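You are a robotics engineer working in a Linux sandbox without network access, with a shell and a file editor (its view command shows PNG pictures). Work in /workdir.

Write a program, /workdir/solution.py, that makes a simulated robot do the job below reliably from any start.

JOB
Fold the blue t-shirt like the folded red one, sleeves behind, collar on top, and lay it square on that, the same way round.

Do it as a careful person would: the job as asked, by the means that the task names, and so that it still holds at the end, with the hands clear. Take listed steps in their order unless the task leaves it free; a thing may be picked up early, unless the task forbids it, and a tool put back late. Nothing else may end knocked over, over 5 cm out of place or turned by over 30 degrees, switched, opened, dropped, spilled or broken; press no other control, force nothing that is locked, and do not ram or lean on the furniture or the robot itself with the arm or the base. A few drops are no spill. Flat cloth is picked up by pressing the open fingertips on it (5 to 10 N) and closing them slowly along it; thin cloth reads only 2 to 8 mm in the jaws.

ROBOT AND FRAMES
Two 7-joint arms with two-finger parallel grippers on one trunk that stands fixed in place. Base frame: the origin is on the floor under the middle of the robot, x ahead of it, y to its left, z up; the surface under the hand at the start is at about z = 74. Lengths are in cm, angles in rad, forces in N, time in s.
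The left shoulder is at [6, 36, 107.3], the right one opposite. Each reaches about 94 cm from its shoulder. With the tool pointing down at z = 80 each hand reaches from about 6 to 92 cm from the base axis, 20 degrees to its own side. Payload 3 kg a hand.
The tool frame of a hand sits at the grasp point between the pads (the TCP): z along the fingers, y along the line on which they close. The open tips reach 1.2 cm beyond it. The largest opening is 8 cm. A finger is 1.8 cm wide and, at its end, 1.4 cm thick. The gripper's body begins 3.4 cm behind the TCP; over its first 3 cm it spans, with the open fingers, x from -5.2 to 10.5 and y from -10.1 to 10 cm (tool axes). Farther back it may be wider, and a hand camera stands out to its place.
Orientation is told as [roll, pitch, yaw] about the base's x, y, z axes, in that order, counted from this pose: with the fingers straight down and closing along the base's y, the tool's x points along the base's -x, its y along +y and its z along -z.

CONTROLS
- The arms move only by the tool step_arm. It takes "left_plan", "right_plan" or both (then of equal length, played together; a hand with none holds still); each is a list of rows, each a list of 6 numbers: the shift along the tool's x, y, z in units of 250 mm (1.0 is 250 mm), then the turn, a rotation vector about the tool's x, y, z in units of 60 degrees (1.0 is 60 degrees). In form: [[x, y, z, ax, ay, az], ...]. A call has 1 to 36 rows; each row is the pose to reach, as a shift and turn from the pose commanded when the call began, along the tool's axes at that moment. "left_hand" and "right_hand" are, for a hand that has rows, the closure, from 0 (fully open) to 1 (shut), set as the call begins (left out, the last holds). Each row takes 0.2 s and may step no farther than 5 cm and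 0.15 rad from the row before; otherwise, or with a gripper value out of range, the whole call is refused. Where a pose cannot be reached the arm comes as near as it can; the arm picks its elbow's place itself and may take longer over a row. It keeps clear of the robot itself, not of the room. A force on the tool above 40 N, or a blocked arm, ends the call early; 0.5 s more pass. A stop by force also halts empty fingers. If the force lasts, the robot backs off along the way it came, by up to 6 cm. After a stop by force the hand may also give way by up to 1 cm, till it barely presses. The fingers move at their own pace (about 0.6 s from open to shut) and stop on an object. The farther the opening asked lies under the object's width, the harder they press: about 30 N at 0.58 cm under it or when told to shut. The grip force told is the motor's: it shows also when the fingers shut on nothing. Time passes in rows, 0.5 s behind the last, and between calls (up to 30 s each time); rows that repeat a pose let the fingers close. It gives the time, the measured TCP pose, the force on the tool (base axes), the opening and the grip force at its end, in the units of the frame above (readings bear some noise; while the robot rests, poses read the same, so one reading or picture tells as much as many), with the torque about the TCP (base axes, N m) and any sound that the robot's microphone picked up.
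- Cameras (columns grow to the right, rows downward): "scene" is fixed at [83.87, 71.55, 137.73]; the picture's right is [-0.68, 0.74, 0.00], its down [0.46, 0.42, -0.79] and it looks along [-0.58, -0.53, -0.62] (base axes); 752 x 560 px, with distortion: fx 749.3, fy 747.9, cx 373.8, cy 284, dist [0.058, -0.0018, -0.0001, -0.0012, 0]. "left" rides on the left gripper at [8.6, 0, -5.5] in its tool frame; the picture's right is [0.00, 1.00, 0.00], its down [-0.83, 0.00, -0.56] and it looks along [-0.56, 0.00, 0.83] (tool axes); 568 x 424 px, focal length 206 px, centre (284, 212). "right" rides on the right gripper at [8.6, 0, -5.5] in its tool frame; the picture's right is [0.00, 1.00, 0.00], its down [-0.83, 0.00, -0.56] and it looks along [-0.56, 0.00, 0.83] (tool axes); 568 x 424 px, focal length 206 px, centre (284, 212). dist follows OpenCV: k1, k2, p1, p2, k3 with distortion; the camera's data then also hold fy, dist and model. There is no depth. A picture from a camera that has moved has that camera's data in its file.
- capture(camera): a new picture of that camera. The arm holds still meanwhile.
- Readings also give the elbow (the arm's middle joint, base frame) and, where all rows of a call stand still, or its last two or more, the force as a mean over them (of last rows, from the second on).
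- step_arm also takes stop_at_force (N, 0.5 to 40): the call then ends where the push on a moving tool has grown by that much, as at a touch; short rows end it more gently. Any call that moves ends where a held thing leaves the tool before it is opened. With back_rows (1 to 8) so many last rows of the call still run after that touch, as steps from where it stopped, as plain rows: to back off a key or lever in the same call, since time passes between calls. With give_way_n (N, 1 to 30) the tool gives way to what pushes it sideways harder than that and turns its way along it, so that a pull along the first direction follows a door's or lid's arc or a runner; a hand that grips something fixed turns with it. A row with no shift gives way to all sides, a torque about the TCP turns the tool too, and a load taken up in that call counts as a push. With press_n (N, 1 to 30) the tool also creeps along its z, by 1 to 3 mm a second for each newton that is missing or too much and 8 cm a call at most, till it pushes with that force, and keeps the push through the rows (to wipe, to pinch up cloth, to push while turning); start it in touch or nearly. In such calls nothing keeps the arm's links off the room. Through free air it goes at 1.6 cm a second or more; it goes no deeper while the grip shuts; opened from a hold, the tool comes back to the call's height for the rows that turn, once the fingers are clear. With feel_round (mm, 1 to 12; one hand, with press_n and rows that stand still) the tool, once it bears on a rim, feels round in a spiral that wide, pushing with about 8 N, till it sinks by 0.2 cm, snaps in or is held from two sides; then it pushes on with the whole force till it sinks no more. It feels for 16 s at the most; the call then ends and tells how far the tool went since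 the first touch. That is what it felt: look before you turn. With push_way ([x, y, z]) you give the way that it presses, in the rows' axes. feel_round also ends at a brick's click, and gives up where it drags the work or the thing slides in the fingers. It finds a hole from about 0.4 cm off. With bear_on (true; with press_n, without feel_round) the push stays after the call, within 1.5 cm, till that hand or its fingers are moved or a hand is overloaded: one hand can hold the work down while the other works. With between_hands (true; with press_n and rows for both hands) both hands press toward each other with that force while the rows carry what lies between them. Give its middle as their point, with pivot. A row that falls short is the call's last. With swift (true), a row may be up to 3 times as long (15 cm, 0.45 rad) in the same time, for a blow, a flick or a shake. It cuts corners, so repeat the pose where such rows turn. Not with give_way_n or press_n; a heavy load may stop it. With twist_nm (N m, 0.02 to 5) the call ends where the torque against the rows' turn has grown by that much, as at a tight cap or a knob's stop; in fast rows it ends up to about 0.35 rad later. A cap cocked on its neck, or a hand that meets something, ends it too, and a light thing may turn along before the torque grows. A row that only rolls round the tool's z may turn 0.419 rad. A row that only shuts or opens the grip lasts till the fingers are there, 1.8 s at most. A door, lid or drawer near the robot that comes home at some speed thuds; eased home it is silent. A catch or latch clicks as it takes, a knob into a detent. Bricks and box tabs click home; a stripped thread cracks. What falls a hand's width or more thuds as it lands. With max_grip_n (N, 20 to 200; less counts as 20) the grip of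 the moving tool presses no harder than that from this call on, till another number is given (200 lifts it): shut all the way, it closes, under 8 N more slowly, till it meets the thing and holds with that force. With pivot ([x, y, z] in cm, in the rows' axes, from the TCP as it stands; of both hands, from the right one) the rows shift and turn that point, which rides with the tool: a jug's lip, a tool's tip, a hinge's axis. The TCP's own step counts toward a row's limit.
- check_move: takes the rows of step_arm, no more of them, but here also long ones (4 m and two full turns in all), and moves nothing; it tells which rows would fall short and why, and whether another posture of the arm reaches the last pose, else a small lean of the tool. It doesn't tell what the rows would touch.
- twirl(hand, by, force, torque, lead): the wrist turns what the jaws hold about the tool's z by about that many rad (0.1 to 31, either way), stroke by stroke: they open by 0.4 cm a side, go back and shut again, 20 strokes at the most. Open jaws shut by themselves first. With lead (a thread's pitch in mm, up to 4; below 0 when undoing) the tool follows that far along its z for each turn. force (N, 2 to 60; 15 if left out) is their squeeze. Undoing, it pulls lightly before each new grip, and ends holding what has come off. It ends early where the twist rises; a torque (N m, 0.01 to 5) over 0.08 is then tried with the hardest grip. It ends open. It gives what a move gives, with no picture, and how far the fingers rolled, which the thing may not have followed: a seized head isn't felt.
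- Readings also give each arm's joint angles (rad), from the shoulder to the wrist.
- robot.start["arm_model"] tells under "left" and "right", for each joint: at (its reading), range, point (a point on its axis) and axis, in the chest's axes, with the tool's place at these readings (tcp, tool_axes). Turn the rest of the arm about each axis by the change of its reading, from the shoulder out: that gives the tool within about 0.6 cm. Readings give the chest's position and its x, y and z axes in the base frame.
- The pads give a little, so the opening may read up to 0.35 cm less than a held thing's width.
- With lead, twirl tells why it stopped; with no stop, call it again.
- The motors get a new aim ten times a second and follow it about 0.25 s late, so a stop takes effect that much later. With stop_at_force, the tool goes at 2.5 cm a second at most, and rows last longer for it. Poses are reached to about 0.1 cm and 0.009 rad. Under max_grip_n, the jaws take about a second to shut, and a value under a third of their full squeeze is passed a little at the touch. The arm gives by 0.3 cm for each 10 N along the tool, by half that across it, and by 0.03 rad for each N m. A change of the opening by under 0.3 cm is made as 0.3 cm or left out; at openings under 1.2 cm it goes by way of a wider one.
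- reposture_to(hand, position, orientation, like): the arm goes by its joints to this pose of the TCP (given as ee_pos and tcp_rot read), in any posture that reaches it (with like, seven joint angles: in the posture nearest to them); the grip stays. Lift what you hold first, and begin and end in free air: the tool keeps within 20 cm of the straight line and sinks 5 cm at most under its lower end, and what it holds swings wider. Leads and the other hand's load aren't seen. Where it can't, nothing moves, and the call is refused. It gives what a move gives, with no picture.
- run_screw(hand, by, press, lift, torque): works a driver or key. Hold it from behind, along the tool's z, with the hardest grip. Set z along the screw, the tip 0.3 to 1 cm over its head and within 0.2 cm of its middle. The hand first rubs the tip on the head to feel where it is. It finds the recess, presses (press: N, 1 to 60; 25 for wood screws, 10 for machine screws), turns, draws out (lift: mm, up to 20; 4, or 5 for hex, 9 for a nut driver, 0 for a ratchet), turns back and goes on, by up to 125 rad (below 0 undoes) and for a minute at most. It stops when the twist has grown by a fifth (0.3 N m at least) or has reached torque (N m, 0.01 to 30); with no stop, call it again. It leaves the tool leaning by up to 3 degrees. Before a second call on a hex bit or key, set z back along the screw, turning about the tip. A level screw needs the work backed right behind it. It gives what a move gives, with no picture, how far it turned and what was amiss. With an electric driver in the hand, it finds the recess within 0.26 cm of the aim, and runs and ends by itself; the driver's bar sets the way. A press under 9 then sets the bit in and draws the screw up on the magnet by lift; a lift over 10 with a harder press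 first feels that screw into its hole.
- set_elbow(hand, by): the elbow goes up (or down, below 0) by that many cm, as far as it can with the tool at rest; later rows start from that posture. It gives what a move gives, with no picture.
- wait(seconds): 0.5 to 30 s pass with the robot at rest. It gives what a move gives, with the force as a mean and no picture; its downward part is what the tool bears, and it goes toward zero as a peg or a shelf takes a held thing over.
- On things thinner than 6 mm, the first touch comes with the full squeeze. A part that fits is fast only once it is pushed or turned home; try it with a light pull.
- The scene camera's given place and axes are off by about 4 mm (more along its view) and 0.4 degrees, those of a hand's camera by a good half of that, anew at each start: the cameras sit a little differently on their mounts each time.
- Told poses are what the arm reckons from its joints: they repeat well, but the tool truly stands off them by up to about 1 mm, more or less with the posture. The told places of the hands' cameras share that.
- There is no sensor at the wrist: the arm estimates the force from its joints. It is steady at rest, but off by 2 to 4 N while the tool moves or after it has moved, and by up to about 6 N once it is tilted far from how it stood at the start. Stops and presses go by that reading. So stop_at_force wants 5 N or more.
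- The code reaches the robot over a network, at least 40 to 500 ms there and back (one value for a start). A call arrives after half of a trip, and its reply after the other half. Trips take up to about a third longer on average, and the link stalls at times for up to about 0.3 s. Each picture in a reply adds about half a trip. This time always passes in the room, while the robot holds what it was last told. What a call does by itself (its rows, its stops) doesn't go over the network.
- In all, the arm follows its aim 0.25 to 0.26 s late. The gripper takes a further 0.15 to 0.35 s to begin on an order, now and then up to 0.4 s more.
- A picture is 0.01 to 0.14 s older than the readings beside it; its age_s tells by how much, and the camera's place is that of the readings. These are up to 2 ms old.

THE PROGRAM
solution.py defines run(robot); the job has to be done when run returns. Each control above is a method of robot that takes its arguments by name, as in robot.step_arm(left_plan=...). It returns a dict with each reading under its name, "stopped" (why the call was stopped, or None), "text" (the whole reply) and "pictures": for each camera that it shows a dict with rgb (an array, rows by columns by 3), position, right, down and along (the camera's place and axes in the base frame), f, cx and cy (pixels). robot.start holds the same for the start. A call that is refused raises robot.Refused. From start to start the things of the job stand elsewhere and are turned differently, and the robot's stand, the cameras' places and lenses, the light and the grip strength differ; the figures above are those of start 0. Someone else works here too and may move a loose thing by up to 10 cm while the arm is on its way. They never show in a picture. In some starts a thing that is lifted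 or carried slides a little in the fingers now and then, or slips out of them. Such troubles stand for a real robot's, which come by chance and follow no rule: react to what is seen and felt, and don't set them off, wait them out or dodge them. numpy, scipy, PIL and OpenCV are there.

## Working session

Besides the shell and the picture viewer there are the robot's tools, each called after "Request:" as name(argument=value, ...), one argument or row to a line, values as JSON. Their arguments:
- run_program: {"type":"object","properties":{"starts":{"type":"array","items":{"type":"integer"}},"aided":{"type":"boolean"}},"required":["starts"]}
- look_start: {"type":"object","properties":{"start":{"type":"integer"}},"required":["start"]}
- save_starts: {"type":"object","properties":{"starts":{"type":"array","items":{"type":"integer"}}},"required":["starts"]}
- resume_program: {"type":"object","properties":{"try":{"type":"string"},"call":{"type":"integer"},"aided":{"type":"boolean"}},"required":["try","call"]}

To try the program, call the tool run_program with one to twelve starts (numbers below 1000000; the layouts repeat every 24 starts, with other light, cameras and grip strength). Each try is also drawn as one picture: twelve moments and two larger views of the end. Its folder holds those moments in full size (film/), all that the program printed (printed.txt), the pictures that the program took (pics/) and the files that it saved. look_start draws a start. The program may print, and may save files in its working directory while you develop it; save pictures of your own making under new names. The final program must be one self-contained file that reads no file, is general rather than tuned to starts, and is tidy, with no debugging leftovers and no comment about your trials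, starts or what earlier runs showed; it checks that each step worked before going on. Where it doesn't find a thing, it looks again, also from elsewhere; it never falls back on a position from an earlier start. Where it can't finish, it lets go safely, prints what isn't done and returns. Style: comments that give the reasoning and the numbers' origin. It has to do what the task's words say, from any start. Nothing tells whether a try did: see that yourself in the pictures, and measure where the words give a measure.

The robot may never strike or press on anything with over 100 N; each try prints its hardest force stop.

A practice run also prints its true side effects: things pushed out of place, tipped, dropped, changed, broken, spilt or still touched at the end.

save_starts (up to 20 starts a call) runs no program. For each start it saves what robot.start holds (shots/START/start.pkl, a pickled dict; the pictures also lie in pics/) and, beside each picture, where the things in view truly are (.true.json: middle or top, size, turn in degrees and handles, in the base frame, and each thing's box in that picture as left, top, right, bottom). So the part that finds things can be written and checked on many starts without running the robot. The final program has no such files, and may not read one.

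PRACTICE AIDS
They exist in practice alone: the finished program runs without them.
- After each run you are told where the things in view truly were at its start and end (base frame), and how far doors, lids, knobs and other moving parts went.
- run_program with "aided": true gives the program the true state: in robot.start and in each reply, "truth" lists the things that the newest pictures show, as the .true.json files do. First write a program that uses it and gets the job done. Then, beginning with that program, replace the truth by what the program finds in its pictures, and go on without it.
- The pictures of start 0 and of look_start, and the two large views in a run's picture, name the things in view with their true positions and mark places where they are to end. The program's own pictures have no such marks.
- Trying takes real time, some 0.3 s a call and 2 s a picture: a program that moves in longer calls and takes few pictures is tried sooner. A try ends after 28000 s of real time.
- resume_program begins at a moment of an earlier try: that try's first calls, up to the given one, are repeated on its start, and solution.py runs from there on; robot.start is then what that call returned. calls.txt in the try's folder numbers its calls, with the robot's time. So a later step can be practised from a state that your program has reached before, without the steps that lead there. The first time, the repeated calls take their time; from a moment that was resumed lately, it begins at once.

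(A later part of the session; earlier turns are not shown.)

View /workdir/runs/013_start5/film.png

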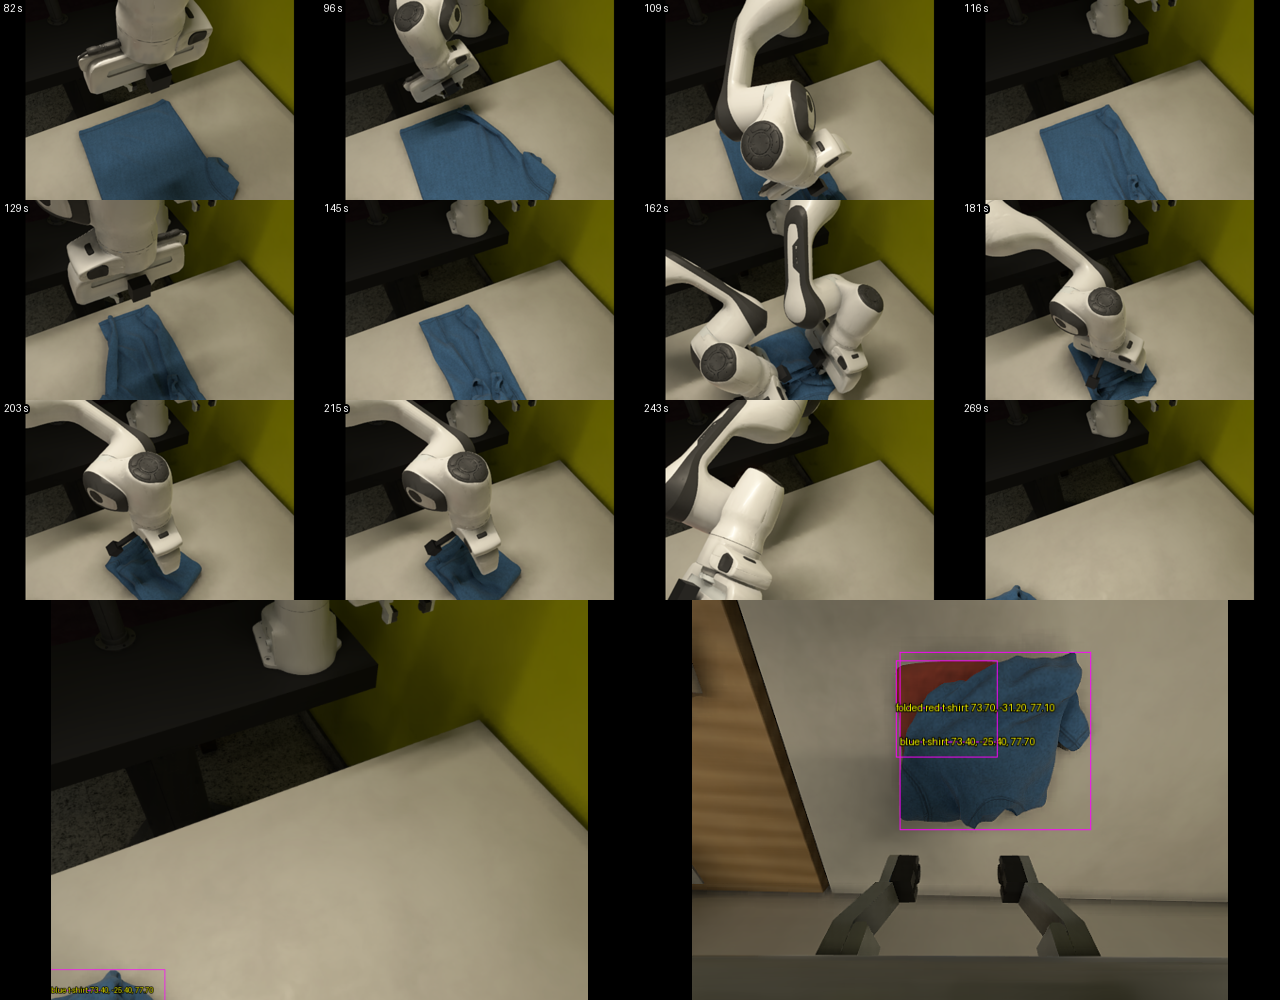

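```bash
cd /workdir; ls; ls runs; wc -l dev/*.py; cat dev/arms.py
```

```text
dev
pics
runs
shots
solution.py
start0
002_start1
004_start0
005_start1
005_start14
005_start3
005_start9
006_start1
006_start10
006_start13
006_start14
006_start16
006_start17
006_start19
006_start20
006_start21
006_start3
006_start6
006_start9
007_start1
007_start10
007_start13
007_start14
007_start16
007_start17
007_start19
007_start20
007_start3
007_start4
007_start6
007_start9
008_start0
008_start1
008_start13
008_start15
008_start16
008_start18
008_start2
008_start23
008_start3
008_start6
008_start8
008_start9
009_start1
009_start10
009_start11
009_start12
009_start2
009_start3
009_start4
009_start5
009_start6
009_start7
009_start8
009_start9
010_start1
010_start10
010_start11
010_start16
010_start2
010_start3
010_start4
010_start5
010_start6
010_start7
010_start8
010_start9
011_start5
012_start6
013_start5
  151 dev/arms.py
  101 dev/base.py
   19 dev/devtools.py
  110 dev/exp.py
  106 dev/exp2.py
  105 dev/exp3.py
   83 dev/exp4.py
   20 dev/exp5.py
  118 dev/eyes.py
   28 dev/fake.py
   24 dev/sheet.py
   23 dev/tfit.py
   27 dev/vis.py
  915 total
import numpy as np, cv2
from scipy.spatial.transform import Rotation
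HANDS = ("left", "right")
SIDE = {"left": 1.0, "right": -1.0}
OTHER = {"left": "right", "right": "left"}
SHOULDER = {"left": np.array([6.0, 36.0, 107.3]), "right": np.array([6.0, -36.0, 107.3])}
TABLE = 74.0
DOWN = np.diag([-1.0, 1.0, -1.0])
CAMERA = np.array([8.6, 0.0, -5.5])
BODY = np.array([[x, y, -3.4] for x, y in ((3, 10.1), (3, -10.1), (-3, 10.1), (-3, -10.1),
                                           (10.5, 2), (10.5, -2), (-5.2, 3), (-5.2, -3))])
rad = np.radians
norm = np.linalg.norm

def unit(v):
    v = np.asarray(v, float)
    return v / max(norm(v), 1e-9)

def heading(v):
    return float(np.arctan2(v[1], v[0]))

def way(angle):
    return np.array([np.cos(angle), np.sin(angle)])

def across(v):
    return np.array([-v[1], v[0]])

def wrap(angle, near=0.0, period=2 * np.pi):
    return (angle - near + period / 2) % period - period / 2 + near

def pose(xy, z, yaw, lean=(0.0, 0.0)):
    return np.array([xy[0], xy[1], z, yaw, lean[0], lean[1]], float)

def axes(p):
    return (Rotation.from_rotvec([p[5], -p[4], 0]) * Rotation.from_rotvec([0, 0, p[3]])).as_matrix() @ DOWN

def outward(hand, xy):
    return unit(np.asarray(xy[:2]) - SHOULDER[hand][:2])

def stretch(hand, p):
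    z = axes(p)[:, 2]
    flange = p[:3] - 20.7 * z - SHOULDER[hand]
    along = flange @ z
    return np.hypot(norm(flange - along * z) - 8.8, along)

def reaches(hand, p, limit=70.3):
    return stretch(hand, p) < limit

def within_reach(hand, p):
    q = p.copy()
    while not reaches(hand, q) and norm(q[4:]) < rad(72):
        q[4:] += rad(1) * outward(hand, p)
    while stretch(hand, q) < 23.5 and norm(q[4:]) < rad(72):
        q[4:] -= rad(1) * outward(hand, p)
    return q

def elbow_up(hand, p):
    z = axes(p)[:, 2]
    flange = p[:3] - 20.7 * z - SHOULDER[hand]
    wrist = flange - 8.8 * unit(flange - (flange @ z) * z)
    upper, fore, d = 32.66, 39.28, np.clip(norm(wrist), 22.0, 71.0)
    bend = np.pi + 0.467 - np.arccos((upper ** 2 + fore ** 2 - d ** 2) / (2 * upper * fore))
    dip = np.arccos(wrist[2] / norm(wrist)) - np.arccos((upper ** 2 + d ** 2 - fore ** 2) / (2 * upper * d)) - 0.255
    az = heading(wrist)
    return [-SIDE[hand] * az, dip, 0.0, bend, 0.0, np.pi - dip - bend - p[4:] @ way(az), SIDE[hand] * (p[3] - az)]

def lowest(p):
    return p[2] + (BODY @ axes(p).T)[:, 2].min()

class Stopped(Exception):
    pass

class Arms:
    def __init__(self, robot):
        self.robot, self.last = robot, robot.start
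        if "left_ee_pos" not in self.last: self.last = robot.wait(seconds=.5)
        self.at = {h: pose((0, 0), 0, 0) for h in HANDS}
        self.read_poses(HANDS)

    def read_poses(self, hands):
        for h in hands:
            R = Rotation.from_euler("xyz", self.last[h + "_tcp_rot"]).as_matrix()
            f = -R[:, 2]
            lean = np.arccos(np.clip(-f[2], -1, 1)) * unit(f[:2])
            flat = Rotation.from_rotvec([lean[1], -lean[0], 0]).as_matrix().T @ R
            self.at[h] = np.array([*self.last[h + "_ee_pos"], wrap(heading(flat[:, 0]), self.at[h][3]), *lean])

    def width(self, hand):
        return self.last[hand + "_width"]

    def go(self, speed=22.0, opening=None, rest=0, **named):
        ways = {h: np.atleast_2d(named.pop(h)) for h in HANDS if h in named}
        swift = speed > 24.0
        step, turn = speed * 0.2, (0.36 if swift else 0.14)
        rows = {h: [self.at[h]] for h in ways}
        for k in range(max(len(w) for w in ways.values())):
            ends = {h: (rows[h][-1], within_reach(h, w[min(k, len(w) - 1)])) for h, w in ways.items()}
            n = max(max(norm(b[:3] - a[:3]) / step, 1.03 * norm(b[3:] - a[3:]) / turn) for a, b in ends.values())
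            n = max(1, int(np.ceil(n - 1e-6)))
            while True:
                leg = {h: [a] + [within_reach(h, a + (b - a) * i / n) for i in range(1, n + 1)] for h, (a, b) in ends.items()}
                for l in leg.values():
                    l[:] = [l[0] + (l[-1] - l[0]) * i / n for i in range(n + 1)] if n > 24 else l
                if all(Rotation.from_matrix(axes(p).T @ axes(q)).magnitude() < turn + 0.005
                       for l in leg.values() for p, q in zip(l, l[1:])):
                    break
                n += 1
            for h in ways:
                rows[h] += leg[h][1:]
        rows = {h: r[1:] + [r[-1]] * rest for h, r in rows.items()}
        if swift:
            named["swift"] = True
        for h, w in (opening or {}).items():
            named[h + "_hand"] = 1.0 - w / 8.0
        for i in range(0, len(next(iter(rows.values()))), 36):
            plans = {}
            for h, r in rows.items():
                R = axes(self.at[h])
                plans[h + "_plan"] = [[*map(float, R.T @ (p[:3] - self.at[h][:3]) / 25.0),
                                       *map(float, Rotation.from_matrix(R.T @ axes(p)).as_rotvec() / rad(60))]
                                      for p in r[i:i + 36]]
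            self.last = self.robot.step_arm(**plans, **named)
            for h, r in rows.items():
                self.at[h] = r[i:i + 36][-1].copy()
            miss = max(norm(self.at[h][:3] - self.last[h + "_ee_pos"]) for h in rows)
            why = self.last["stopped"]
            if why or miss > 1.0 or "press_n" in named:
                want = {h: self.at[h].round(1) for h in rows}
                self.read_poses(rows)
                if why and "as was asked" in why:
                    return True
                if why or ("press_n" not in named and miss > 2.0):
                    raise Stopped((why or "the arm fell short") + str(want) )
        return False

    def fly(self, hand, p):
        p = within_reach(hand, p)
        try:
            self.last = self.robot.reposture_to(
                hand=hand, position=p[:3].tolist(), like=[float(q) for q in elbow_up(hand, p)],
                orientation=Rotation.from_matrix(axes(p) @ DOWN).as_euler("xyz").tolist())
        except self.robot.Refused:
            print("refused", hand, p.round(1))
            return self.go(**{hand: p})
        self.at[hand] = p
        if self.last["stopped"] or norm(p[:3] - self.last[hand + "_ee_pos"]) > 1.0:
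            self.read_poses([hand])
            raise Stopped(str(self.last["stopped"]) + " fly " + str(p.round(1)))

    def moved(self, hand, dx=0.0, dy=0.0, dz=0.0):
        return self.at[hand] + [dx, dy, dz, 0, 0, 0]
```

```bash
cd /workdir; cat dev/eyes.py; cat dev/devtools.py; cat dev/sheet.py
```

```text
from arms import *
PX = 4.0
X_FAR, Y_LEFT, MAP = 120.0, 100.0, (440, 720)
FREE_ROWS = 0.62

def to_xy(cells):
    cells = np.asarray(cells, float)
    return np.stack([X_FAR - cells[..., 1] / PX, Y_LEFT - cells[..., 0] / PX], -1)

def to_cell(xy):
    xy = np.asarray(xy, float)
    return np.stack([Y_LEFT - xy[..., 1], X_FAR - xy[..., 0]], -1) * PX

GRID = to_xy(np.stack(np.meshgrid(np.arange(MAP[1]), np.arange(MAP[0])), -1))

def project(picture, points):
    d = np.asarray(points, float) - picture["position"]
    depth = np.maximum(d @ picture["along"], 1e-3)
    x, y = d @ picture["right"] / depth, d @ picture["down"] / depth
    if "dist" in picture:
        k1, k2, p1, p2, k3 = picture["dist"]
        r2 = np.minimum(x * x + y * y, 4.0)
        g = 1 + k1 * r2 + k2 * r2 ** 2 + k3 * r2 ** 3
        x, y = x * g + 2 * p1 * x * y + p2 * (r2 + 2 * x * x), y * g + p1 * (r2 + 2 * y * y) + 2 * p2 * x * y
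    return np.stack([picture["f"] * x + picture["cx"], picture.get("fy", picture["f"]) * y + picture["cy"]], -1)

def plan_view(picture, z, grid=GRID):
    uv = np.clip(project(picture, np.dstack([grid, np.full(grid.shape[:2], z)])), -9, 9999).astype(np.float32)
    rgb = cv2.remap(np.asarray(picture["rgb"], np.float32), uv, None, cv2.INTER_LINEAR)
    rows, columns = picture["rgb"].shape[:2]
    seen = (uv >= 1).all(-1) & (uv[..., 0] < columns - 2) & (uv[..., 1] < FREE_ROWS * rows)
    return rgb, seen

def disc(radius):
    n = 2 * int(round(radius * PX)) + 1
    return cv2.getStructuringElement(cv2.MORPH_ELLIPSE, (n, n))

def largest(mask):
    n, labels, stats, _ = cv2.connectedComponentsWithStats(mask.astype(np.uint8))
    return labels == 1 + np.argmax(stats[1:, 4]) if n > 1 else np.zeros(mask.shape, bool)

def blue_mask(rgb, seen):
    r, g, b = cv2.GaussianBlur(rgb, (0, 0), 0.8).transpose(2, 0, 1)
    mask = ((b - r) / (b + r + 10) > 0.13) & (b > g) & seen
    return largest(cv2.morphologyEx(mask.astype(np.uint8), cv2.MORPH_OPEN, disc(0.3)))

def resample(corners, step):
    ring = np.vstack([corners, corners[:1]])
    run = np.r_[0, np.cumsum(norm(np.diff(ring, axis=0), axis=1))]
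    at = np.arange(step / 2, run[-1], step)
    return np.stack([np.interp(at, run, ring[:, k]) for k in (0, 1)], -1), np.searchsorted(run, at) - 1

def normals(ring, span):
    t = np.roll(ring, -span, 0) - np.roll(ring, span, 0)
    turning = np.sign(cv2.contourArea(ring.astype(np.float32), True))
    return turning * np.stack([t[:, 1], -t[:, 0]], -1) / np.maximum(norm(t, axis=1), 1e-9)[:, None]

def outline(mask):
    rings, _ = cv2.findContours(mask.astype(np.uint8), cv2.RETR_EXTERNAL, cv2.CHAIN_APPROX_NONE)
    ring = resample(to_xy(max(rings, key=len)[:, 0]), 0.5)[0]
    return ring, normals(ring, 3)

HALF = [("collar", 0.0, 1.4), ("collar", 4.8, 0.0), ("shoulder", 6.0, 1.0), ("shoulder", 13.0, 4.3), ("sleeve", 23.8, 10.7),
        ("sleeve", 19.2, 18.4), ("side", 15.6, 17.5), ("hem", 15.5, 42.5), ("hem", 0.0, 42.5)]
CORNERS = np.array([(-s, v) for _, v, s in HALF] + [(-s, -v) for _, v, s in HALF[-2:0:-1]])
EDGES = [(name, 1) for name, _, _ in HALF[:-1]] + [(name, -1) for name, _, _ in HALF[-2::-1]]
PATTERN, PATTERN_EDGE = resample(CORNERS, 1.0)
PATTERN_NORMALS = normals(PATTERN, 1)

def turned(points, angle):
    c, s = np.cos(angle), np.sin(angle)
    return np.asarray(points) @ np.array([[c, s], [-s, c]])

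class Fit:
    def __init__(self, ring, facing, origin, angle):
        for gate in (3.0, 2.0, 1.5, 1.0, 1.0, 0.8, 0.8):
            p, n = origin + turned(PATTERN, angle), turned(PATTERN_NORMALS, angle)
            gap = norm(p[:, None] - ring, axis=2) + 9 * (n @ facing.T < 0.87)
            self.hit = gap.min(1) < gate
            q, p, n = ring[gap.argmin(1)][self.hit], p[self.hit], n[self.hit]
            if len(p) < 8:
                break
            lever = p - p.mean(0)
            A = np.c_[n, (lever[:, 0] * n[:, 1] - lever[:, 1] * n[:, 0]) / 15]
            step = np.linalg.solve(A.T @ A + np.eye(3) * 0.3, A.T @ ((q - p) * n).sum(1))
            origin, angle = p.mean(0) + step[:2] + turned(origin - p.mean(0), step[2] / 15), angle + step[2] / 15
        self.origin, self.angle = origin, wrap(angle)
        self.up, self.left = way(angle), across(way(angle))

    def at(self, s, v):
        return self.origin - s * self.up + v * self.left

    def own(self, xy):
        d = np.asarray(xy) - self.origin
        return np.stack([-d @ self.up, d @ self.left], -1)

    def shows(self, name, *sides):
        return self.hit[[EDGES[e][0] == name and EDGES[e][1] in (sides or (1, -1)) for e in PATTERN_EDGE]].mean()

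    def mask(self):
        out = np.zeros(MAP, np.uint8)
        cv2.fillPoly(out, [np.round(to_cell(self.origin + turned(CORNERS, self.angle))).astype(np.int32)], 1)
        return out

def fit_pattern(mask):
    ring, facing = outline(mask)
    guesses = []
    for angle in rad(np.arange(0, 360, 6)):
        i, j = np.nonzero(turned(PATTERN_NORMALS, angle) @ facing.T > 0.97)
        middles = ring[j] - turned(PATTERN[i] - PATTERN.mean(0), angle)
        votes, xs, ys = np.histogram2d(*middles.T, bins=[c + np.arange(-40, 41) for c in ring.mean(0)])
        votes = cv2.GaussianBlur(votes, (0, 0), 1.0)
        a, b = np.unravel_index(votes.argmax(), votes.shape)
        guesses.append((votes.max(), np.array([xs[a], ys[b]]) + 0.5 - turned(PATTERN.mean(0), angle), angle))
    fits = [Fit(ring, facing, origin, angle) for _, origin, angle in sorted(guesses, key=lambda g: -g[0])[:16]]
    for fit in fits:
        fit.stray = (mask & (cv2.dilate(fit.mask(), disc(1.0)) == 0)).sum() / PX ** 2
    return max(fits, key=lambda fit: fit.hit.sum() - 0.1 * fit.stray)
import json,os,re,builtins,pickle,time,numpy as np
def startno(): return int(re.search(r'start(\d+)',os.getcwd()).group(1))
def layout(): return json.load(open('/workdir/dev/layouts.json'))[startno()%24]
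def log(*a):
    with open('log.txt','a') as f: builtins.print(*[np.round(x,1).tolist() if isinstance(x,np.ndarray) else (round(float(x),2) if isinstance(x,(float,np.floating)) else x) for x in a],file=f)
def info(A,tag):
    l=A.last
    log(tag,'t=%.1f'%l['clock'],*['%s p%s f%s w%.2f e%s'%(h[0].upper(),np.round(l[h+'_ee_pos'],1).tolist(),l[h+'_ft_force'],l[h+'_width'],np.round(l[h+'_elbow']).astype(int).tolist()) for h in('left','right')])
def blue(r):
    for t in (r.get('truth') or []):
        if t['name'].startswith('blue'): return t
def snap(robot,c,name):
    r=robot.capture(camera=c); p=r['pictures'][c]
    pickle.dump(dict(p,truth=r.get('truth')),open(f'{name}.pkl','wb'))
    return blue(r)
def heapframe(t):
    c=np.array(t['centre'][:2]); d=np.array(t['own_corners'][2])-t['own_corners'][3]; a=np.arctan2(d[1],d[0])-np.arctan2(12.7,-5.2)
    R=np.array([[np.cos(a),-np.sin(a)],[np.sin(a),np.cos(a)]])
    return (lambda x,y: c+R@[x,y]),a
import sys,glob,pickle,re; sys.path.insert(0,'/workdir/dev')
from vis import *
def sheet(run,names,S=5,half=32,cols=4,z=74.6,out='/tmp/a.png',only=None):
    ims=[]
    for d in sorted(glob.glob(f'/workdir/runs/{run}_*'),key=lambda d:int(re.search(r'start(\d+)',d).group(1))):
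        n=re.search(r'start(\d+)',d).group(1)
        if only and int(n) not in only: continue
        for name in names:
            try: p=pickle.load(open(f'{d}/{name}.pkl','rb'))
            except Exception: ims.append(np.zeros((int(2*half*S),)*2+(3,),np.uint8)); continue
            t=[t for t in p.get('truth') or [] if t['name'].startswith('blue')]
            c=t[0]['centre'] if t else p.get('centre',[55,20])
            c=np.round(c); kw=dict(x0=c[0]-half,x1=c[0]+half,y0=c[1]-half,y1=c[1]+half,s=S)
            im=ortho(p,z,**kw); g=170/np.percentile(im[im.sum(2)>0],80) if im.any() else 1
            im=grid(np.clip(im*g,0,255).astype(np.uint8),**kw)
            if t:
                for k,P in enumerate(t[0]['own_corners']+[t[0]['neck']]):
                    q=(int((kw['y1']-P[1])*S),int((kw['x1']-P[0])*S)); cv2.circle(im,q,2,(255,0,0),-1); cv2.putText(im,'0123n'[k],q,0,.45,(255,0,0),1)
            cv2.putText(im,f'{n} {name}',(40,im.shape[0]-6),0,.6,(255,255,255),2)
            ims.append(im)
    while len(ims)%cols: ims.append(np.zeros_like(ims[0]))
    cv2.imwrite(out,np.vstack([np.hstack(ims[i:i+cols]) for i in range(0,len(ims),cols)])[...,::-1])
if __name__=='__main__':
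    sheet(sys.argv[1],sys.argv[2].split(','),**eval('dict(%s)'%(sys.argv[3] if len(sys.argv)>3 else '')))
```

```bash
cd /workdir; cat dev/exp.py; cat dev/exp3.py
```

```text
from arms import *
from devtools import *
def view(hand,c,dist=50,yaw=None):
    yaw=heading(outward(hand,c)) if yaw is None else yaw
    for lean in range(-18,50,2):
        p=pose(c,TABLE,yaw,rad(lean)*way(yaw)); a=rad(lean+18)
        eye=np.array([*(np.asarray(c)-dist*np.sin(a)*way(yaw)),TABLE+dist*np.cos(a)])
        p[:3]=eye-axes(p)@CAMERA
        if reaches(hand,p,69): break
    return p
def park(h,e=40): return pose((42,SIDE[h]*36),106,0)
def grasp(hand,xy,closing,near=None,lean=0):
    az=heading(outward(hand,xy))
    yaw=wrap(heading(closing)-np.pi/2,az if near is None else near,np.pi)
    s=np.sign(way(yaw)@outward(hand,xy))
    for t in range(lean,46):
        p=pose(xy,TABLE+1.9,yaw,s*rad(t)*way(yaw))
        if reaches(hand,p) or lowest(p)<TABLE+.8: break
    return p
def up(p,dz): return p+[0,0,dz,0,0,0]
def pinch(A,w=4.4,dz=0,**t):
    A.go(**{h:up(p,10) for h,p in t.items()},speed=45,opening={h:w for h in t})
    A.go(**{h:up(p,dz) for h,p in t.items()})
    A.go(**{h:A.at[h] for h in t},rest=3,press_n=6); info(A,'down')
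    A.go(**{h:A.at[h] for h in t},opening={h:0 for h in t}); info(A,'closed')
def spread(A,e,yc,hang,yaws,final_lean=0):
    d=norm(A.at['left'][:2]-A.at['right'][:2])-1
    def both(X,Z,lean=0): return {h:pose((X,yc+SIDE[h]*d/2),Z,yaws[h],(rad(lean),0)) for h in HANDS}
    def path(pts): 
        w=[both(*k) for k in pts]; return {h:[k[h] for k in w] for h in HANDS}
    x0=max(e+12,50); top=TABLE+hang+6
    w=both(x0,top)
    A.go(**{h:[up(A.at[h],12),w[h]] for h in HANDS}); info(A,'up')
    A.go(left=A.moved('left',dy=7),right=A.moved('right',dy=-7),stop_at_force=5)
    d=A.at['left'][1]-A.at['right'][1]-1.5; info(A,'stretched'); log('span',d)
    far=min(e+hang+5,86)
    A.go(**path([(far,top-3),(far-.25*hang,TABLE+.72*hang),(e+.5*hang,TABLE+.42*hang),(e+10,TABLE+8,final_lean/2),(e+4,TABLE+3.3,final_lean)]),speed=70); info(A,'laid')
def let_go(A,back,w=4):
    # back: hand -> xy vector
    A.go(**{h:[A.at[h],A.at[h],A.moved(h,*(.5*b)),A.moved(h,*b),A.moved(h,*(1.3*b),3),A.moved(h,*(1.3*b),7),A.moved(h,*(1.3*b),11)] for h,b in back.items()},opening={h:w for h in back})
def pile_edge(L):
    a=rad(L['yaw']); return L['pile'][1]+11.5*abs(np.sin(a))+9.5*abs(np.cos(a))+1
def unfold(A,robot,v):
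    L=layout(); e=L['edge']; yc=max(pile_edge(L)+27,8)
    H,a=heapframe(blue(robot.start))
    g=grasp('right',H(0,-10),way(a+np.pi/2))
    A.go(left=pose((40,max(38,yc+12)),110,0),right=up(g,22),speed=45)
    pinch(A,dz=.8,right=g)
    S=SHOULDER['right'][:2]; pa=rad(L['yaw'])
    az=max([rad(36)]+[heading(q-S)+10/norm(q-S) for q in [np.array(L['pile'][:2])+k*11.5*way(pa)+9.5*across(way(pa)) for k in(-1,1)]])
    Q=lambda r,z:pose(S+r*way(az),z,az+rad(30))
    A.go(right=[up(A.at['right'],16),Q(74,122)],rest=1); info(A,'hang')
    A.go(right=[Q(84,121),Q(80,114),Q(64,98),Q(48,87),Q(37,85)],speed=20)
    A.go(left=view('left',S+70*way(az),40),speed=45)
    t=snap(robot,'left','a1')
    q=np.array(t['own_corners'][2][:2]); q=q+2*unit(A.at['right'][:2]-q)
    pinch(A,dz=.5,left=grasp('left',q,way(az)))
    spread(A,e,min(yc,L['wall']-38),32,dict(left=rad(-30),right=rad(50)))
    let_go(A,{h:np.array([-1.,0]) for h in HANDS})
    A.go(left=view('left',(e+20,yc),48,0),right=park('right'),speed=45,opening=dict(left=8,right=8))
    t=snap(robot,'left','a2')
    C=np.array(t['own_corners'])[:2,:2]; C=C[np.argsort(-C[:,1])]
    u=unit(C[0]-C[1]); n=across(u)  # n points to the robot
    g={}
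    for h,c in zip(HANDS,C):
        inward=-SIDE[h]*u
        closing=[inward,unit(inward+n)][v%2]
        g[h]=grasp(h,c+[1.3*inward+1.3*n,1.2*unit(inward+n)][v%2],closing)
    pinch(A,w=4,**g)
    spread(A,e,yc,42,dict(left=A.at['left'][3],right=A.at['right'][3]),20)
    let_go(A,{h:np.array([-2.,SIDE[h]*1.]) for h in HANDS})
    A.go(left=view('left',(e+22,yc),48,0),right=park('right'),speed=45,opening=dict(left=8,right=8))
    t=snap(robot,'left','a3'); log(t); info(A,'flat')
    return t
def shirt_frame(t):
    C=np.array(t['own_corners'])[:,:2]; neck=np.array(t['neck'][:2]); hem=C[:2].mean(0); top=C[2:].mean(0)
    u=unit(top-hem); o=(top+10*u+neck+1*u)/2
    return lambda s,v:o-s*u+v*across(u), u
def flip(A,g,ends,peak,lean,near=None):
    ways={}
    for h in g:
        a=A.at[h]; d=ends[h]-a[:2]; r=norm(d)/2; z1=TABLE+3.0
        b=pose(ends[h],z1,a[3],a[4:]-rad(lean)*unit(d)); b=within_reach(h,b); b[2]+=max(0,TABLE+1.2-lowest(b))
        ways[h]=[]
        for k in range(1,7):
            f=(1-np.cos(np.pi*k/6))/2*.5+.5*k/6; p=a+(b-a)*f; p[2]+=peak*r*np.sin(np.pi*k/6); ways[h].append(p)
    A.go(**ways,speed=20,rest=1); info(A,'folded')
def side_folds(A,robot,t,v):
    P,u=shirt_frame(t); l=across(u); F=9.0
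    for sgn,name in ((-1,'r'),(1,'l')):
        sl=(14.2,20.3); hm=(40.5,14.2)
        cuff=sgn*l*.86-u*.5
        es=P(sl[0],sgn*(2*F-sl[1])); eh=P(hm[0],sgn*(2*F-hm[1]))
        far='left' if sgn>0 else 'right'; near=OTHER[far]
        if v>=2:
            g={far:grasp(far,P(sl[0],sgn*sl[1]),l),near:grasp(near,P(hm[0],sgn*hm[1]),unit(u-sgn*l),lean=20)}
            pinch(A,w=4,**g); flip(A,g,{far:es,near:eh},.75,10)
            let_go(A,{h:-sgn*l*1.5 for h in g})
        else:
            h=far
            A.go(**{OTHER[h]:park(OTHER[h])},speed=45)
            g={h:grasp(h,P(sl[0],sgn*sl[1]),l)}
            pinch(A,w=4,**g); flip(A,g,{h:es},.75,20); let_go(A,{h:-sgn*l*1.5})
            A.go(**{h:view(h,P(30,sgn*8),36)},speed=45,opening={h:8}); t=snap(robot,h,'b1'+name)
            C=np.array(t['own_corners'])[:2]; c=C[np.argmax(sgn*C[:,1])]; vv=(c[:2]-P(0,0))@l*sgn; log('corner at',vv,c)
            if vv>8:
                g={h:grasp(h,c[:2]+1.5*u-sgn*l*1.2,unit(u-sgn*l))}
                pinch(A,w=4,**g); flip(A,g,{h:eh},.75,10); let_go(A,{h:-sgn*l*1.5})
        A.go(left=view('left',P(22,0),44,0),right=park('right'),speed=45,opening=dict(left=8,right=8))
        t=snap(robot,'left','b2'+name); log(t)
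from exp import *
from eyes import *
def go_park(A,h):
    if norm(A.at[h][:3]-park(h)[:3])>3: A.fly(h,park(h))
def look(A,robot,h,c,name,dist=46,yaw=0,z=74.5,others=True):
    if others: go_park(A,OTHER[h])
    A.fly(h,view(h,c,dist,yaw))
    r=robot.capture(camera=h); p=r['pictures'][h]
    pickle.dump(dict(p,truth=r.get('truth')),open(f'{name}.pkl','wb')); info(A,name); log('   ',blue(r))
    return blue_mask(*plan_view(p,z))
def pinch(A,w=4.4,dz=0,slide={},hover=True,**t):
    for h,p in t.items():
        if hover: A.fly(h,up(p,11))
    info(A,'hover')
    A.go(**{h:[up(p,5),up(p,dz)] for h,p in t.items()},opening={h:w for h in t},speed=15)
    A.go(**{h:A.at[h] for h in t},rest=3,press_n=6); info(A,'down')
    A.go(**{h:[A.moved(h,*(k*slide.get(h,np.zeros(2)))) for k in (.3,.8,1)] for h in t},opening={h:0 for h in t},rest=2); info(A,'closed')
def hang(A,x,yc,top,yaws):
    d=max(norm(A.at['left'][:2]-A.at['right'][:2])-3,26)
    A.go(**{h:[up(A.at[h],12),pose((x,yc+SIDE[h]*d/2),top,yaws[h])] for h in HANDS}); info(A,'up')
    A.go(left=A.moved('left',dy=7),right=A.moved('right',dy=-7),stop_at_force=5)
    d=A.at['left'][1]-A.at['right'][1]-1.5; info(A,'stretched'); log('span',d)
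    return lambda pts:{h:[pose((X,yc+SIDE[h]*d/2),TABLE+Z,yaws[h],(rad(l),0)) for X,Z,l in pts] for h in HANDS}
def let_go(A,back,w=4):
    A.go(**{h:[A.at[h],A.at[h],A.moved(h,*(.5*b)),A.moved(h,*b),A.moved(h,*(1.3*b),3),A.moved(h,*(1.3*b),7),A.moved(h,*(1.3*b),11)] for h,b in back.items()},opening={h:w for h in back})
def to_flat(A,robot,v):
    L=layout(); e=L['edge']; yc=min(max(pile_edge(L)+28,6),L['wall']-36)
    H,a=heapframe(blue(robot.start))
    g=grasp('right',H(0,-10),way(a+np.pi/2))
    A.fly('left',pose((40,max(36,yc+12)),110,0))
    pinch(A,dz=.8,right=g)
    S=SHOULDER['right'][:2]; pa=rad(L['yaw'])
    az=max([rad(36)]+[heading(q-S)+10/norm(q-S) for q in [np.array(L['pile'][:2])+k*11.5*way(pa)+9.5*across(way(pa)) for k in(-1,1)]])
    Q=lambda r,z:pose(S+r*way(az),z,az+rad(30))
    A.go(right=[up(A.at['right'],16),Q(74,122)],rest=1); info(A,'hang')
    A.go(right=[Q(84,121),Q(80,114),Q(64,98),Q(48,87),Q(37,85)],speed=20)
    look(A,robot,'left',S+70*way(az),'a1',40,None,others=False)
    t=snap(robot,'left','a1')
    q=np.array(t['own_corners'][2][:2]); q=q+2*unit(A.at['right'][:2]-q)
    pinch(A,dz=.5,left=grasp('left',q,way(az)))
    path=hang(A,max(e+4,42),yc,TABLE+38,dict(left=rad(-30),right=rad(50)))
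    A.go(**path([(e+3,33,0),(e+9,28,0),(e+20,18,0),(e+32,7,0),(e+36,3,0)]),speed=[22,40][v//2%2]); info(A,'laid')
    let_go(A,{h:np.array([1.,0]) for h in HANDS})
    F=fit_pattern(look(A,robot,'left',(e+18,yc),'a2'))
    g={};sl={}
    for h in HANDS:
        sg=SIDE[h]*np.sign(F.left[1]); inward=[F.up,unit(F.up-sg*F.left)][v%2]
        g[h]=grasp(h,F.at(42.5,sg*15.5)+[.9*F.up-1.6*sg*F.left,1.3*inward][v%2],inward,near=rad(60)*-SIDE[h]); sl[h]=1.5*inward
    pinch(A,w=4,slide=sl,**g)
    path=hang(A,max(e+12,50),yc,TABLE+48,{h:A.at[h][3] for h in HANDS})
    far=min(e+48,86)
    A.go(**path([(far,45,0),(far-10.5,30,0),(e+23,18,0),(e+13,7,10),(e+9,3,15)]),speed=70)
    A.go(**path([(e+7,2.6,15)])); info(A,'laid')
    let_go(A,{h:np.array([-1.,0]) for h in HANDS})
    return look(A,robot,'left',(e+24,yc),'a3')
def edge_at(F,mask,s0,s1,sg):
    ring=F.own(outline(mask)[0]); ring[:,1]*=sg
    return ring[(ring[:,0]>s0)&(ring[:,0]<s1)][:,1].max()
def folds(A,robot,mask,v):
    F=fit_pattern(mask); log('fit',F.origin,np.degrees(F.angle),F.hit.sum())
    w=3.8
    for h,sg in (('left',1),('right',-1)):
        inward=-sg*F.left
        ring=F.own(outline(mask)[0]); end=ring[(abs(ring[:,1]-sg*12)<2),0].max()
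        ve=edge_at(F,mask,end-3,end-1.5,sg); f=[9,8.2][v//2%2]
        g={h:grasp(h,F.at(end-2,sg*(ve-.8)),F.left)}
        pinch(A,w=w,slide={h:inward*(w/2-.2)},**g); held=ve-.8-w/2
        flip(A,g,{h:F.at(end-2.8,sg*(2*f-held+.6))},1.0,15); let_go(A,{h:inward*1.5},w)
        mask=look(A,robot,h,F.at(22,sg*3),'b1'+h[0],42,others=False)
        F=Fit(*outline(mask),F.origin,F.angle); log('fit',F.origin,np.degrees(F.angle),F.hit.sum()); inward=-sg*F.left
        ve=edge_at(F,mask,13,14,sg); f=9
        g={h:grasp(h,F.at(13.3,sg*(ve-1)),unit(inward+.4*F.up))}
        pinch(A,w=w,slide={h:unit(inward+.4*F.up)*(w/2-.2)},**g); held=ve-1-w/2
        flip(A,g,{h:F.at(12.7,sg*(2*f-held+.8))},.85,20); let_go(A,{h:inward*1.5},w)
        mask=look(A,robot,'right',F.at(22,0),'b2'+h[0],42)
        if sg>0: F=Fit(*outline(mask),F.origin,F.angle); log('fit',F.origin,np.degrees(F.angle),F.hit.sum())
    return mask
def strip(mask,hint):
    P=GRID[mask]; c=P.mean(0); u=np.linalg.eigh(np.cov(P.T))[1][:,1]; u*=np.sign(u@hint)
    a=(P-c)@u; b=(P-c)@across(u); mid=abs(b)<6
    return c,u,a[mid].min(),a[mid].max(),b
def half(A,robot,mask,v):
    c,u,lo,hi,b=strip(mask,(1,0)); log('strip',c,u,lo,hi,b.min(),b.max()); fold=hi-22; l=across(u); w=4.2
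    if v==0:
        g=dict(right=grasp('right',c+u*(lo+1),u,near=rad(60))); pinch(A,w=w,slide=dict(right=u*2),**g); held=lo+3.1; ends=dict(right=c+u*(2*fold-held-1.5))
    elif v==1:
        w=7.5; g=dict(right=grasp('right',c+u*(lo+2),l)); pinch(A,w=w,**g); held=lo+2.5; ends=dict(right=c+u*(2*fold-held-1.5))
    else:
        g={h:pose(c+u*(lo+1)+SIDE[h]*l*6,75.9,heading(u)-SIDE[h]*rad(90),-SIDE[h]*rad(22)*l) for h in HANDS}
        pinch(A,w=w,slide={h:u*2 for h in HANDS},**g); held=lo+3.1; ends={h:c+u*(2*fold-held-1.5)+SIDE[h]*l*6 for h in HANDS}
    flip(A,g,ends,.85,0 if v==2 else 10); let_go(A,{h:u*1.5 for h in g},w=w)
    return look(A,robot,'right',c+u*10,'c1',32,z=75.5),u
def carry(A,robot,mask,u):
    L=layout(); pa=rad(L['yaw']); pu=way(pa); pc=np.array(L['pile'][:2])
    P=GRID[mask]; (cx,cy),(w,h),ang=cv2.minAreaRect(P.astype(np.float32)); c=np.array([cx,cy]); u=way(wrap(rad(ang),heading(u),np.pi/2))
    a=(P-c)@u; lo=a[abs((P-c)@across(u))<3].min(); log('packet',c,u,w,h)
    g=grasp('right',c+u*(lo+.8),u,near=rad(90)); pinch(A,w=5,dz=1,slide=dict(right=u*1.8),right=g)
    A.go(right=[A.moved('right',*(u*3),10),A.moved('right',*(u*9),19),A.moved('right',*(u*14),32)],speed=18); info(A,'packet up')
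    yaw=pa-rad(90)
    Q=lambda a,z,lean=0:pose(pc+pu*a,78.2+z,yaw,rad(lean)*pu)
    A.go(right=Q(10.5,30),speed=18,rest=3); info(A,'over pile')
    A.go(right=[Q(10.5,22.5),Q(6,20,5),Q(0,16.5,12),Q(-5.5,10.5,22),Q(-9,5,32),Q(-10.5,2.5,38)],speed=12,rest=1); info(A,'on pile')
    A.go(right=[A.at['right']],rest=3,opening=dict(right=4))
    A.go(right=[A.moved('right',*(-pu*3),2.5),A.moved('right',*(-pu*4),10)])
    look(A,robot,'right',pc,'d1',36,z=79.5,yaw=pa)
```

```bash
cd /workdir; cat dev/exp4.py; cat dev/exp5.py; cat solution.py; cat layouts.json 2>/dev/null | head -50
```

```text
from exp3 import *
import exp3
def fold_one(A,h,g,inward,w,end,peak,lean):
    pinch(A,w=w,slide={h:inward*(w/2-.2)},**{h:g}); flip(A,{h:g},{h:end},peak,lean); let_go(A,{h:inward*1.5},w)
def folds(A,robot,mask,v1,v2):
    F=fit_pattern(mask); log('fit',F.origin,np.degrees(F.angle),F.hit.sum())
    w=3.8
    for h,sg in (('left',1),('right',-1)):
        inward=-sg*F.left; k=v1[sg<0]
        ring=F.own(outline(mask)[0]); end=ring[(abs(ring[:,1]-sg*12)<2),0].max(); s=end-k
        ve=edge_at(F,mask,s-1,s+.5,sg); f=8.6; held=ve-.8-w/2
        fold_one(A,h,grasp(h,F.at(s,sg*(ve-.8)),F.left),inward,w,F.at(s+.3,sg*(2*f-held+.6)),1.0,15)
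        mask=look(A,robot,h,F.at(22,sg*3),'b1'+h[0],42,others=False)
        F=Fit(*outline(mask),F.origin,F.angle); log('fit',F.origin,np.degrees(F.angle),F.hit.sum()); inward=-sg*F.left
        s,ds=v2[sg<0]; ve=edge_at(F,mask,s-.5,s+.5,sg); f=9; held=ve-.8-w/2
        fold_one(A,h,grasp(h,F.at(s,sg*(ve-.8)),inward),inward,w,F.at(s-ds,sg*(2*f-held+.8)),.9,25)
        mask=look(A,robot,h,F.at(22,0),'b2'+h[0],42,others=False); go_park(A,h)
        if sg>0: F=Fit(*outline(mask),F.origin,F.angle); log('fit',F.origin,np.degrees(F.angle),F.hit.sum())
    return mask
def pair(c,u,d,z,lean=22,fwd=0):
    l=across(u)
    return {h:pose(c+SIDE[h]*l*d,z,heading(u)-SIDE[h]*rad(90),-SIDE[h]*rad(lean)*l+rad(fwd)*u) for h in HANDS}
def seq(ws): return {h:[w[h] for w in ws] for h in HANDS}
def pinch2(A,c,u,d,w,slide):
    for h,p in pair(c,u,d+9,88).items(): A.fly(h,p)
    A.go(**pair(c,u,d,83),opening={h:w for h in HANDS})
    pinch(A,w=w,slide={h:slide for h in HANDS},hover=False,**pair(c,u,d,75.9))
def leave2(A,u,back,w):
    l=across(u)
    A.go(**{h:[A.at[h],A.at[h],A.moved(h,*(.5*back)),A.moved(h,*(back+SIDE[h]*l),2.5),A.moved(h,*(back+SIDE[h]*l*3),7),A.moved(h,*(back+SIDE[h]*l*9),11)] for h in HANDS},opening={h:w for h in HANDS})
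def half(A,robot,mask):
    e=layout()['edge']
    c,u,lo,hi,b=strip(mask,(1,0)); log('strip',c,u,lo,hi,b.min(),b.max()); fold=hi-22; w=3.8; d=6
    pinch2(A,c+u*(lo+.7),u,d,w,u*1.7); held=lo+2.6
    pull=np.clip((c+u*(2*fold-held))[0]-70,0,11); c=c-pull*u
    A.go(**pair(c+u*held,u,d+.3,77.5))
    r=fold-held-.9; ws=[pair(c+u*(held+r*(1-np.cos(a)*.7-.3*(1-2*a/np.pi))),u,d+.3,77.3+.85*r*np.sin(a),fwd=0) for a in np.linspace(0,np.pi,8)[1:]]
    A.go(**seq(ws),speed=18,rest=1); info(A,'halved'); leave2(A,u,u*1.5,w)
    return look(A,robot,'right',c+u*10,'c1',32,z=75.5),u
def packet(mask,u):
    P=GRID[mask]; (cx,cy),(w,h),ang=cv2.minAreaRect(P.astype(np.float32)); c=np.array([cx,cy]); u=way(wrap(rad(ang),heading(u),np.pi/2))
    a=(P-c)@u; b=(P-c)@across(u); log('packet',c,np.degrees(heading(u)),np.ptp(a),np.ptp(b),mask.sum()/16/w/h)
    return c,u,a[abs(b)<7].min(),a[abs(b)<7].max(),b[abs(a)<3].min(),b[abs(a)<3].max()
def turn_twist(A,robot,mask,u,press=3,w=8):
    c,u,lo,hi,_,_=packet(mask,u); h='right'; az=heading(outward(h,c))
    p=pose(c,79.5,az+rad(150)); A.fly(h,up(p,8)); A.go(right=p,opening={h:w})
    A.go(right=A.at[h],rest=6,press_n=press); info(A,'pressed'); p=A.at[h]
    A.go(right=p+[0,0,0,-np.pi-heading(u),0,0],press_n=press); info(A,'twisted')
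    A.go(right=A.moved(h,dz=10))
    return look(A,robot,'right',c,'c2',32,z=75.5),np.array([-1.,0])
def turn_trail(A,robot,mask,u):
    c,u,lo,hi,_,_=packet(mask,u); h='right'; w=4.4
    g=grasp(h,c+u*(lo+.6),u,near=rad(180)); pinch(A,w=w,dz=.5,slide={h:u*2},right=g)
    A.go(right=A.moved(h,dz=1)); p=A.at[h]; R=15; o=p[:2]+u*R; total=-np.pi-heading(u)
    ws=[pose(o+turned(p[:2]-o,total*k)+k*np.array([-3,0]),p[2],p[3]+total*k) for k in np.linspace(0,1,13)[1:]]
    A.go(right=ws,speed=12); info(A,'trailed'); let_go(A,{h:np.array([1.,0])},w)
    return look(A,robot,'right',A.at[h][:2]-[12,0],'c2',32,z=75.5),np.array([-1.,0])
def flip_lay(A,robot,mask,u,shift):
    L=layout(); pa=rad(L['yaw']); pu=way(pa); pc=np.array(L['pile'][:2])+shift*across(pu)
    c,u,lo,hi,_,_=packet(mask,u); f=-u; d=6.3; w=4.4
    pinch2(A,c+u*(lo+.6),f,d,w,u*2); o=c+u*(lo+2.6)
    A.go(**seq([pair(o+u*a,f,d+.3,z) for a,z in ((2,83),(7,92),(13,100),(15,106))]),speed=16); info(A,'packet up')
    z0=78.2 if shift<15 else 74
    Q=lambda a,z,fwd=0:pair(pc+pu*a,pu,d+.3,z0+z,fwd=fwd)
    A.go(**Q(10.5,27),speed=16,rest=3); info(A,'over pile')
    A.go(**seq([Q(10.5,21.5),Q(6,19),Q(0,15,5),Q(-5,9,12),Q(-8,4.5,18),Q(-9.5,2.5,20)]),speed=12,rest=1); info(A,'on pile')
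    leave2(A,pu,-pu*1.5,w)
    return look(A,robot,'right',pc,'d1',34,z=z0+1.5,yaw=pa),pu,z0
def drag(A,robot,mask,u,z0):
    L=layout(); pa=rad(L['yaw']); pu=way(pa); pc=np.array(L['pile'][:2]); h='right'
    c,u,lo,hi,rt,lt=packet(mask,u); l=across(u); w=4.4
    g=grasp(h,c+l*(rt+.6),l); g[2]=z0+1.9; pinch(A,w=w,dz=.8,slide={h:l*2},right=g); p=A.at[h]
    end=pose(pc+across(pu)*(rt+2.6),81,p[3]+pa-heading(u))
    ws=[up(end,0)] if z0>75 else [pose(p[:2]*.9+end[:2]*.1,84,p[3]),pose(p[:2]*.6+end[:2]*.4,83,end[3]),pose(p[:2]*.4+end[:2]*.6,81,end[3]),end]
    A.go(right=ws,speed=10,rest=1); info(A,'dragged'); let_go(A,{h:-across(pu)*1.5},w)
    return look(A,robot,'right',pc,'d2',34,z=79.7,yaw=pa)
def guard(f):
    def run(robot):
        A=Arms(robot)
        try: f(A,robot)
        except Exception as e:
            import traceback; log('STOP',repr(e)[:300],traceback.format_exc().splitlines()[3:12:2]); info(A,'at stop')
    return run
from exp4 import *
def twist_to(A,robot,mask,u,goal,press=6,w=8):
    h='right'
    for k in range(4):
        c,u,lo,hi,_,_=packet(mask,u); need=wrap(goal-heading(u))
        if abs(need)<rad(8): break
        if need>rad(150): need-=2*np.pi
        cmd=np.clip(need*1.1,-rad(100),rad(100)); az=heading(outward(h,c))
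        p=pose(c,79.5,az+rad(45)-cmd/2); A.fly(h,up(p,8)); A.go(right=p,opening={h:w})
        A.go(right=A.at[h],rest=8,press_n=press); info(A,'pressed'); p=A.at[h]
        A.go(right=p+[0,0,0,cmd,0,0],press_n=press); info(A,'twisted')
        A.go(right=A.moved(h,dz=10))
        mask=look(A,robot,'right',c,'t%d'%k,32,z=75.5); u=turned(u,cmd*.8); log('cmd',np.degrees(cmd))
    return mask,u
def pinch2(A,c,u,d,w,slide):
    order=sorted(HANDS,key=lambda h:norm(A.at[h][:2]-c))
    for h in order: A.fly(h,pair(c,u,d+9,88)[h])
    A.go(**pair(c,u,d,83),opening={h:w for h in HANDS})
    pinch(A,w=w,slide={h:slide for h in HANDS},hover=False,**pair(c,u,d,75.9))
import exp4; exp4.pinch2=pinch2
import sys; sys.path.insert(0,'/workdir/dev')
from exp5 import *
@guard
def run(A,robot):
    m=look(A,robot,'right',(66,8),'c1',32,z=75.5)
    m,u=twist_to(A,robot,m,np.array([1.,0]),np.pi)
    m,u,z0=flip_lay(A,robot,m,u,9)
    drag(A,robot,m,u,z0)
```

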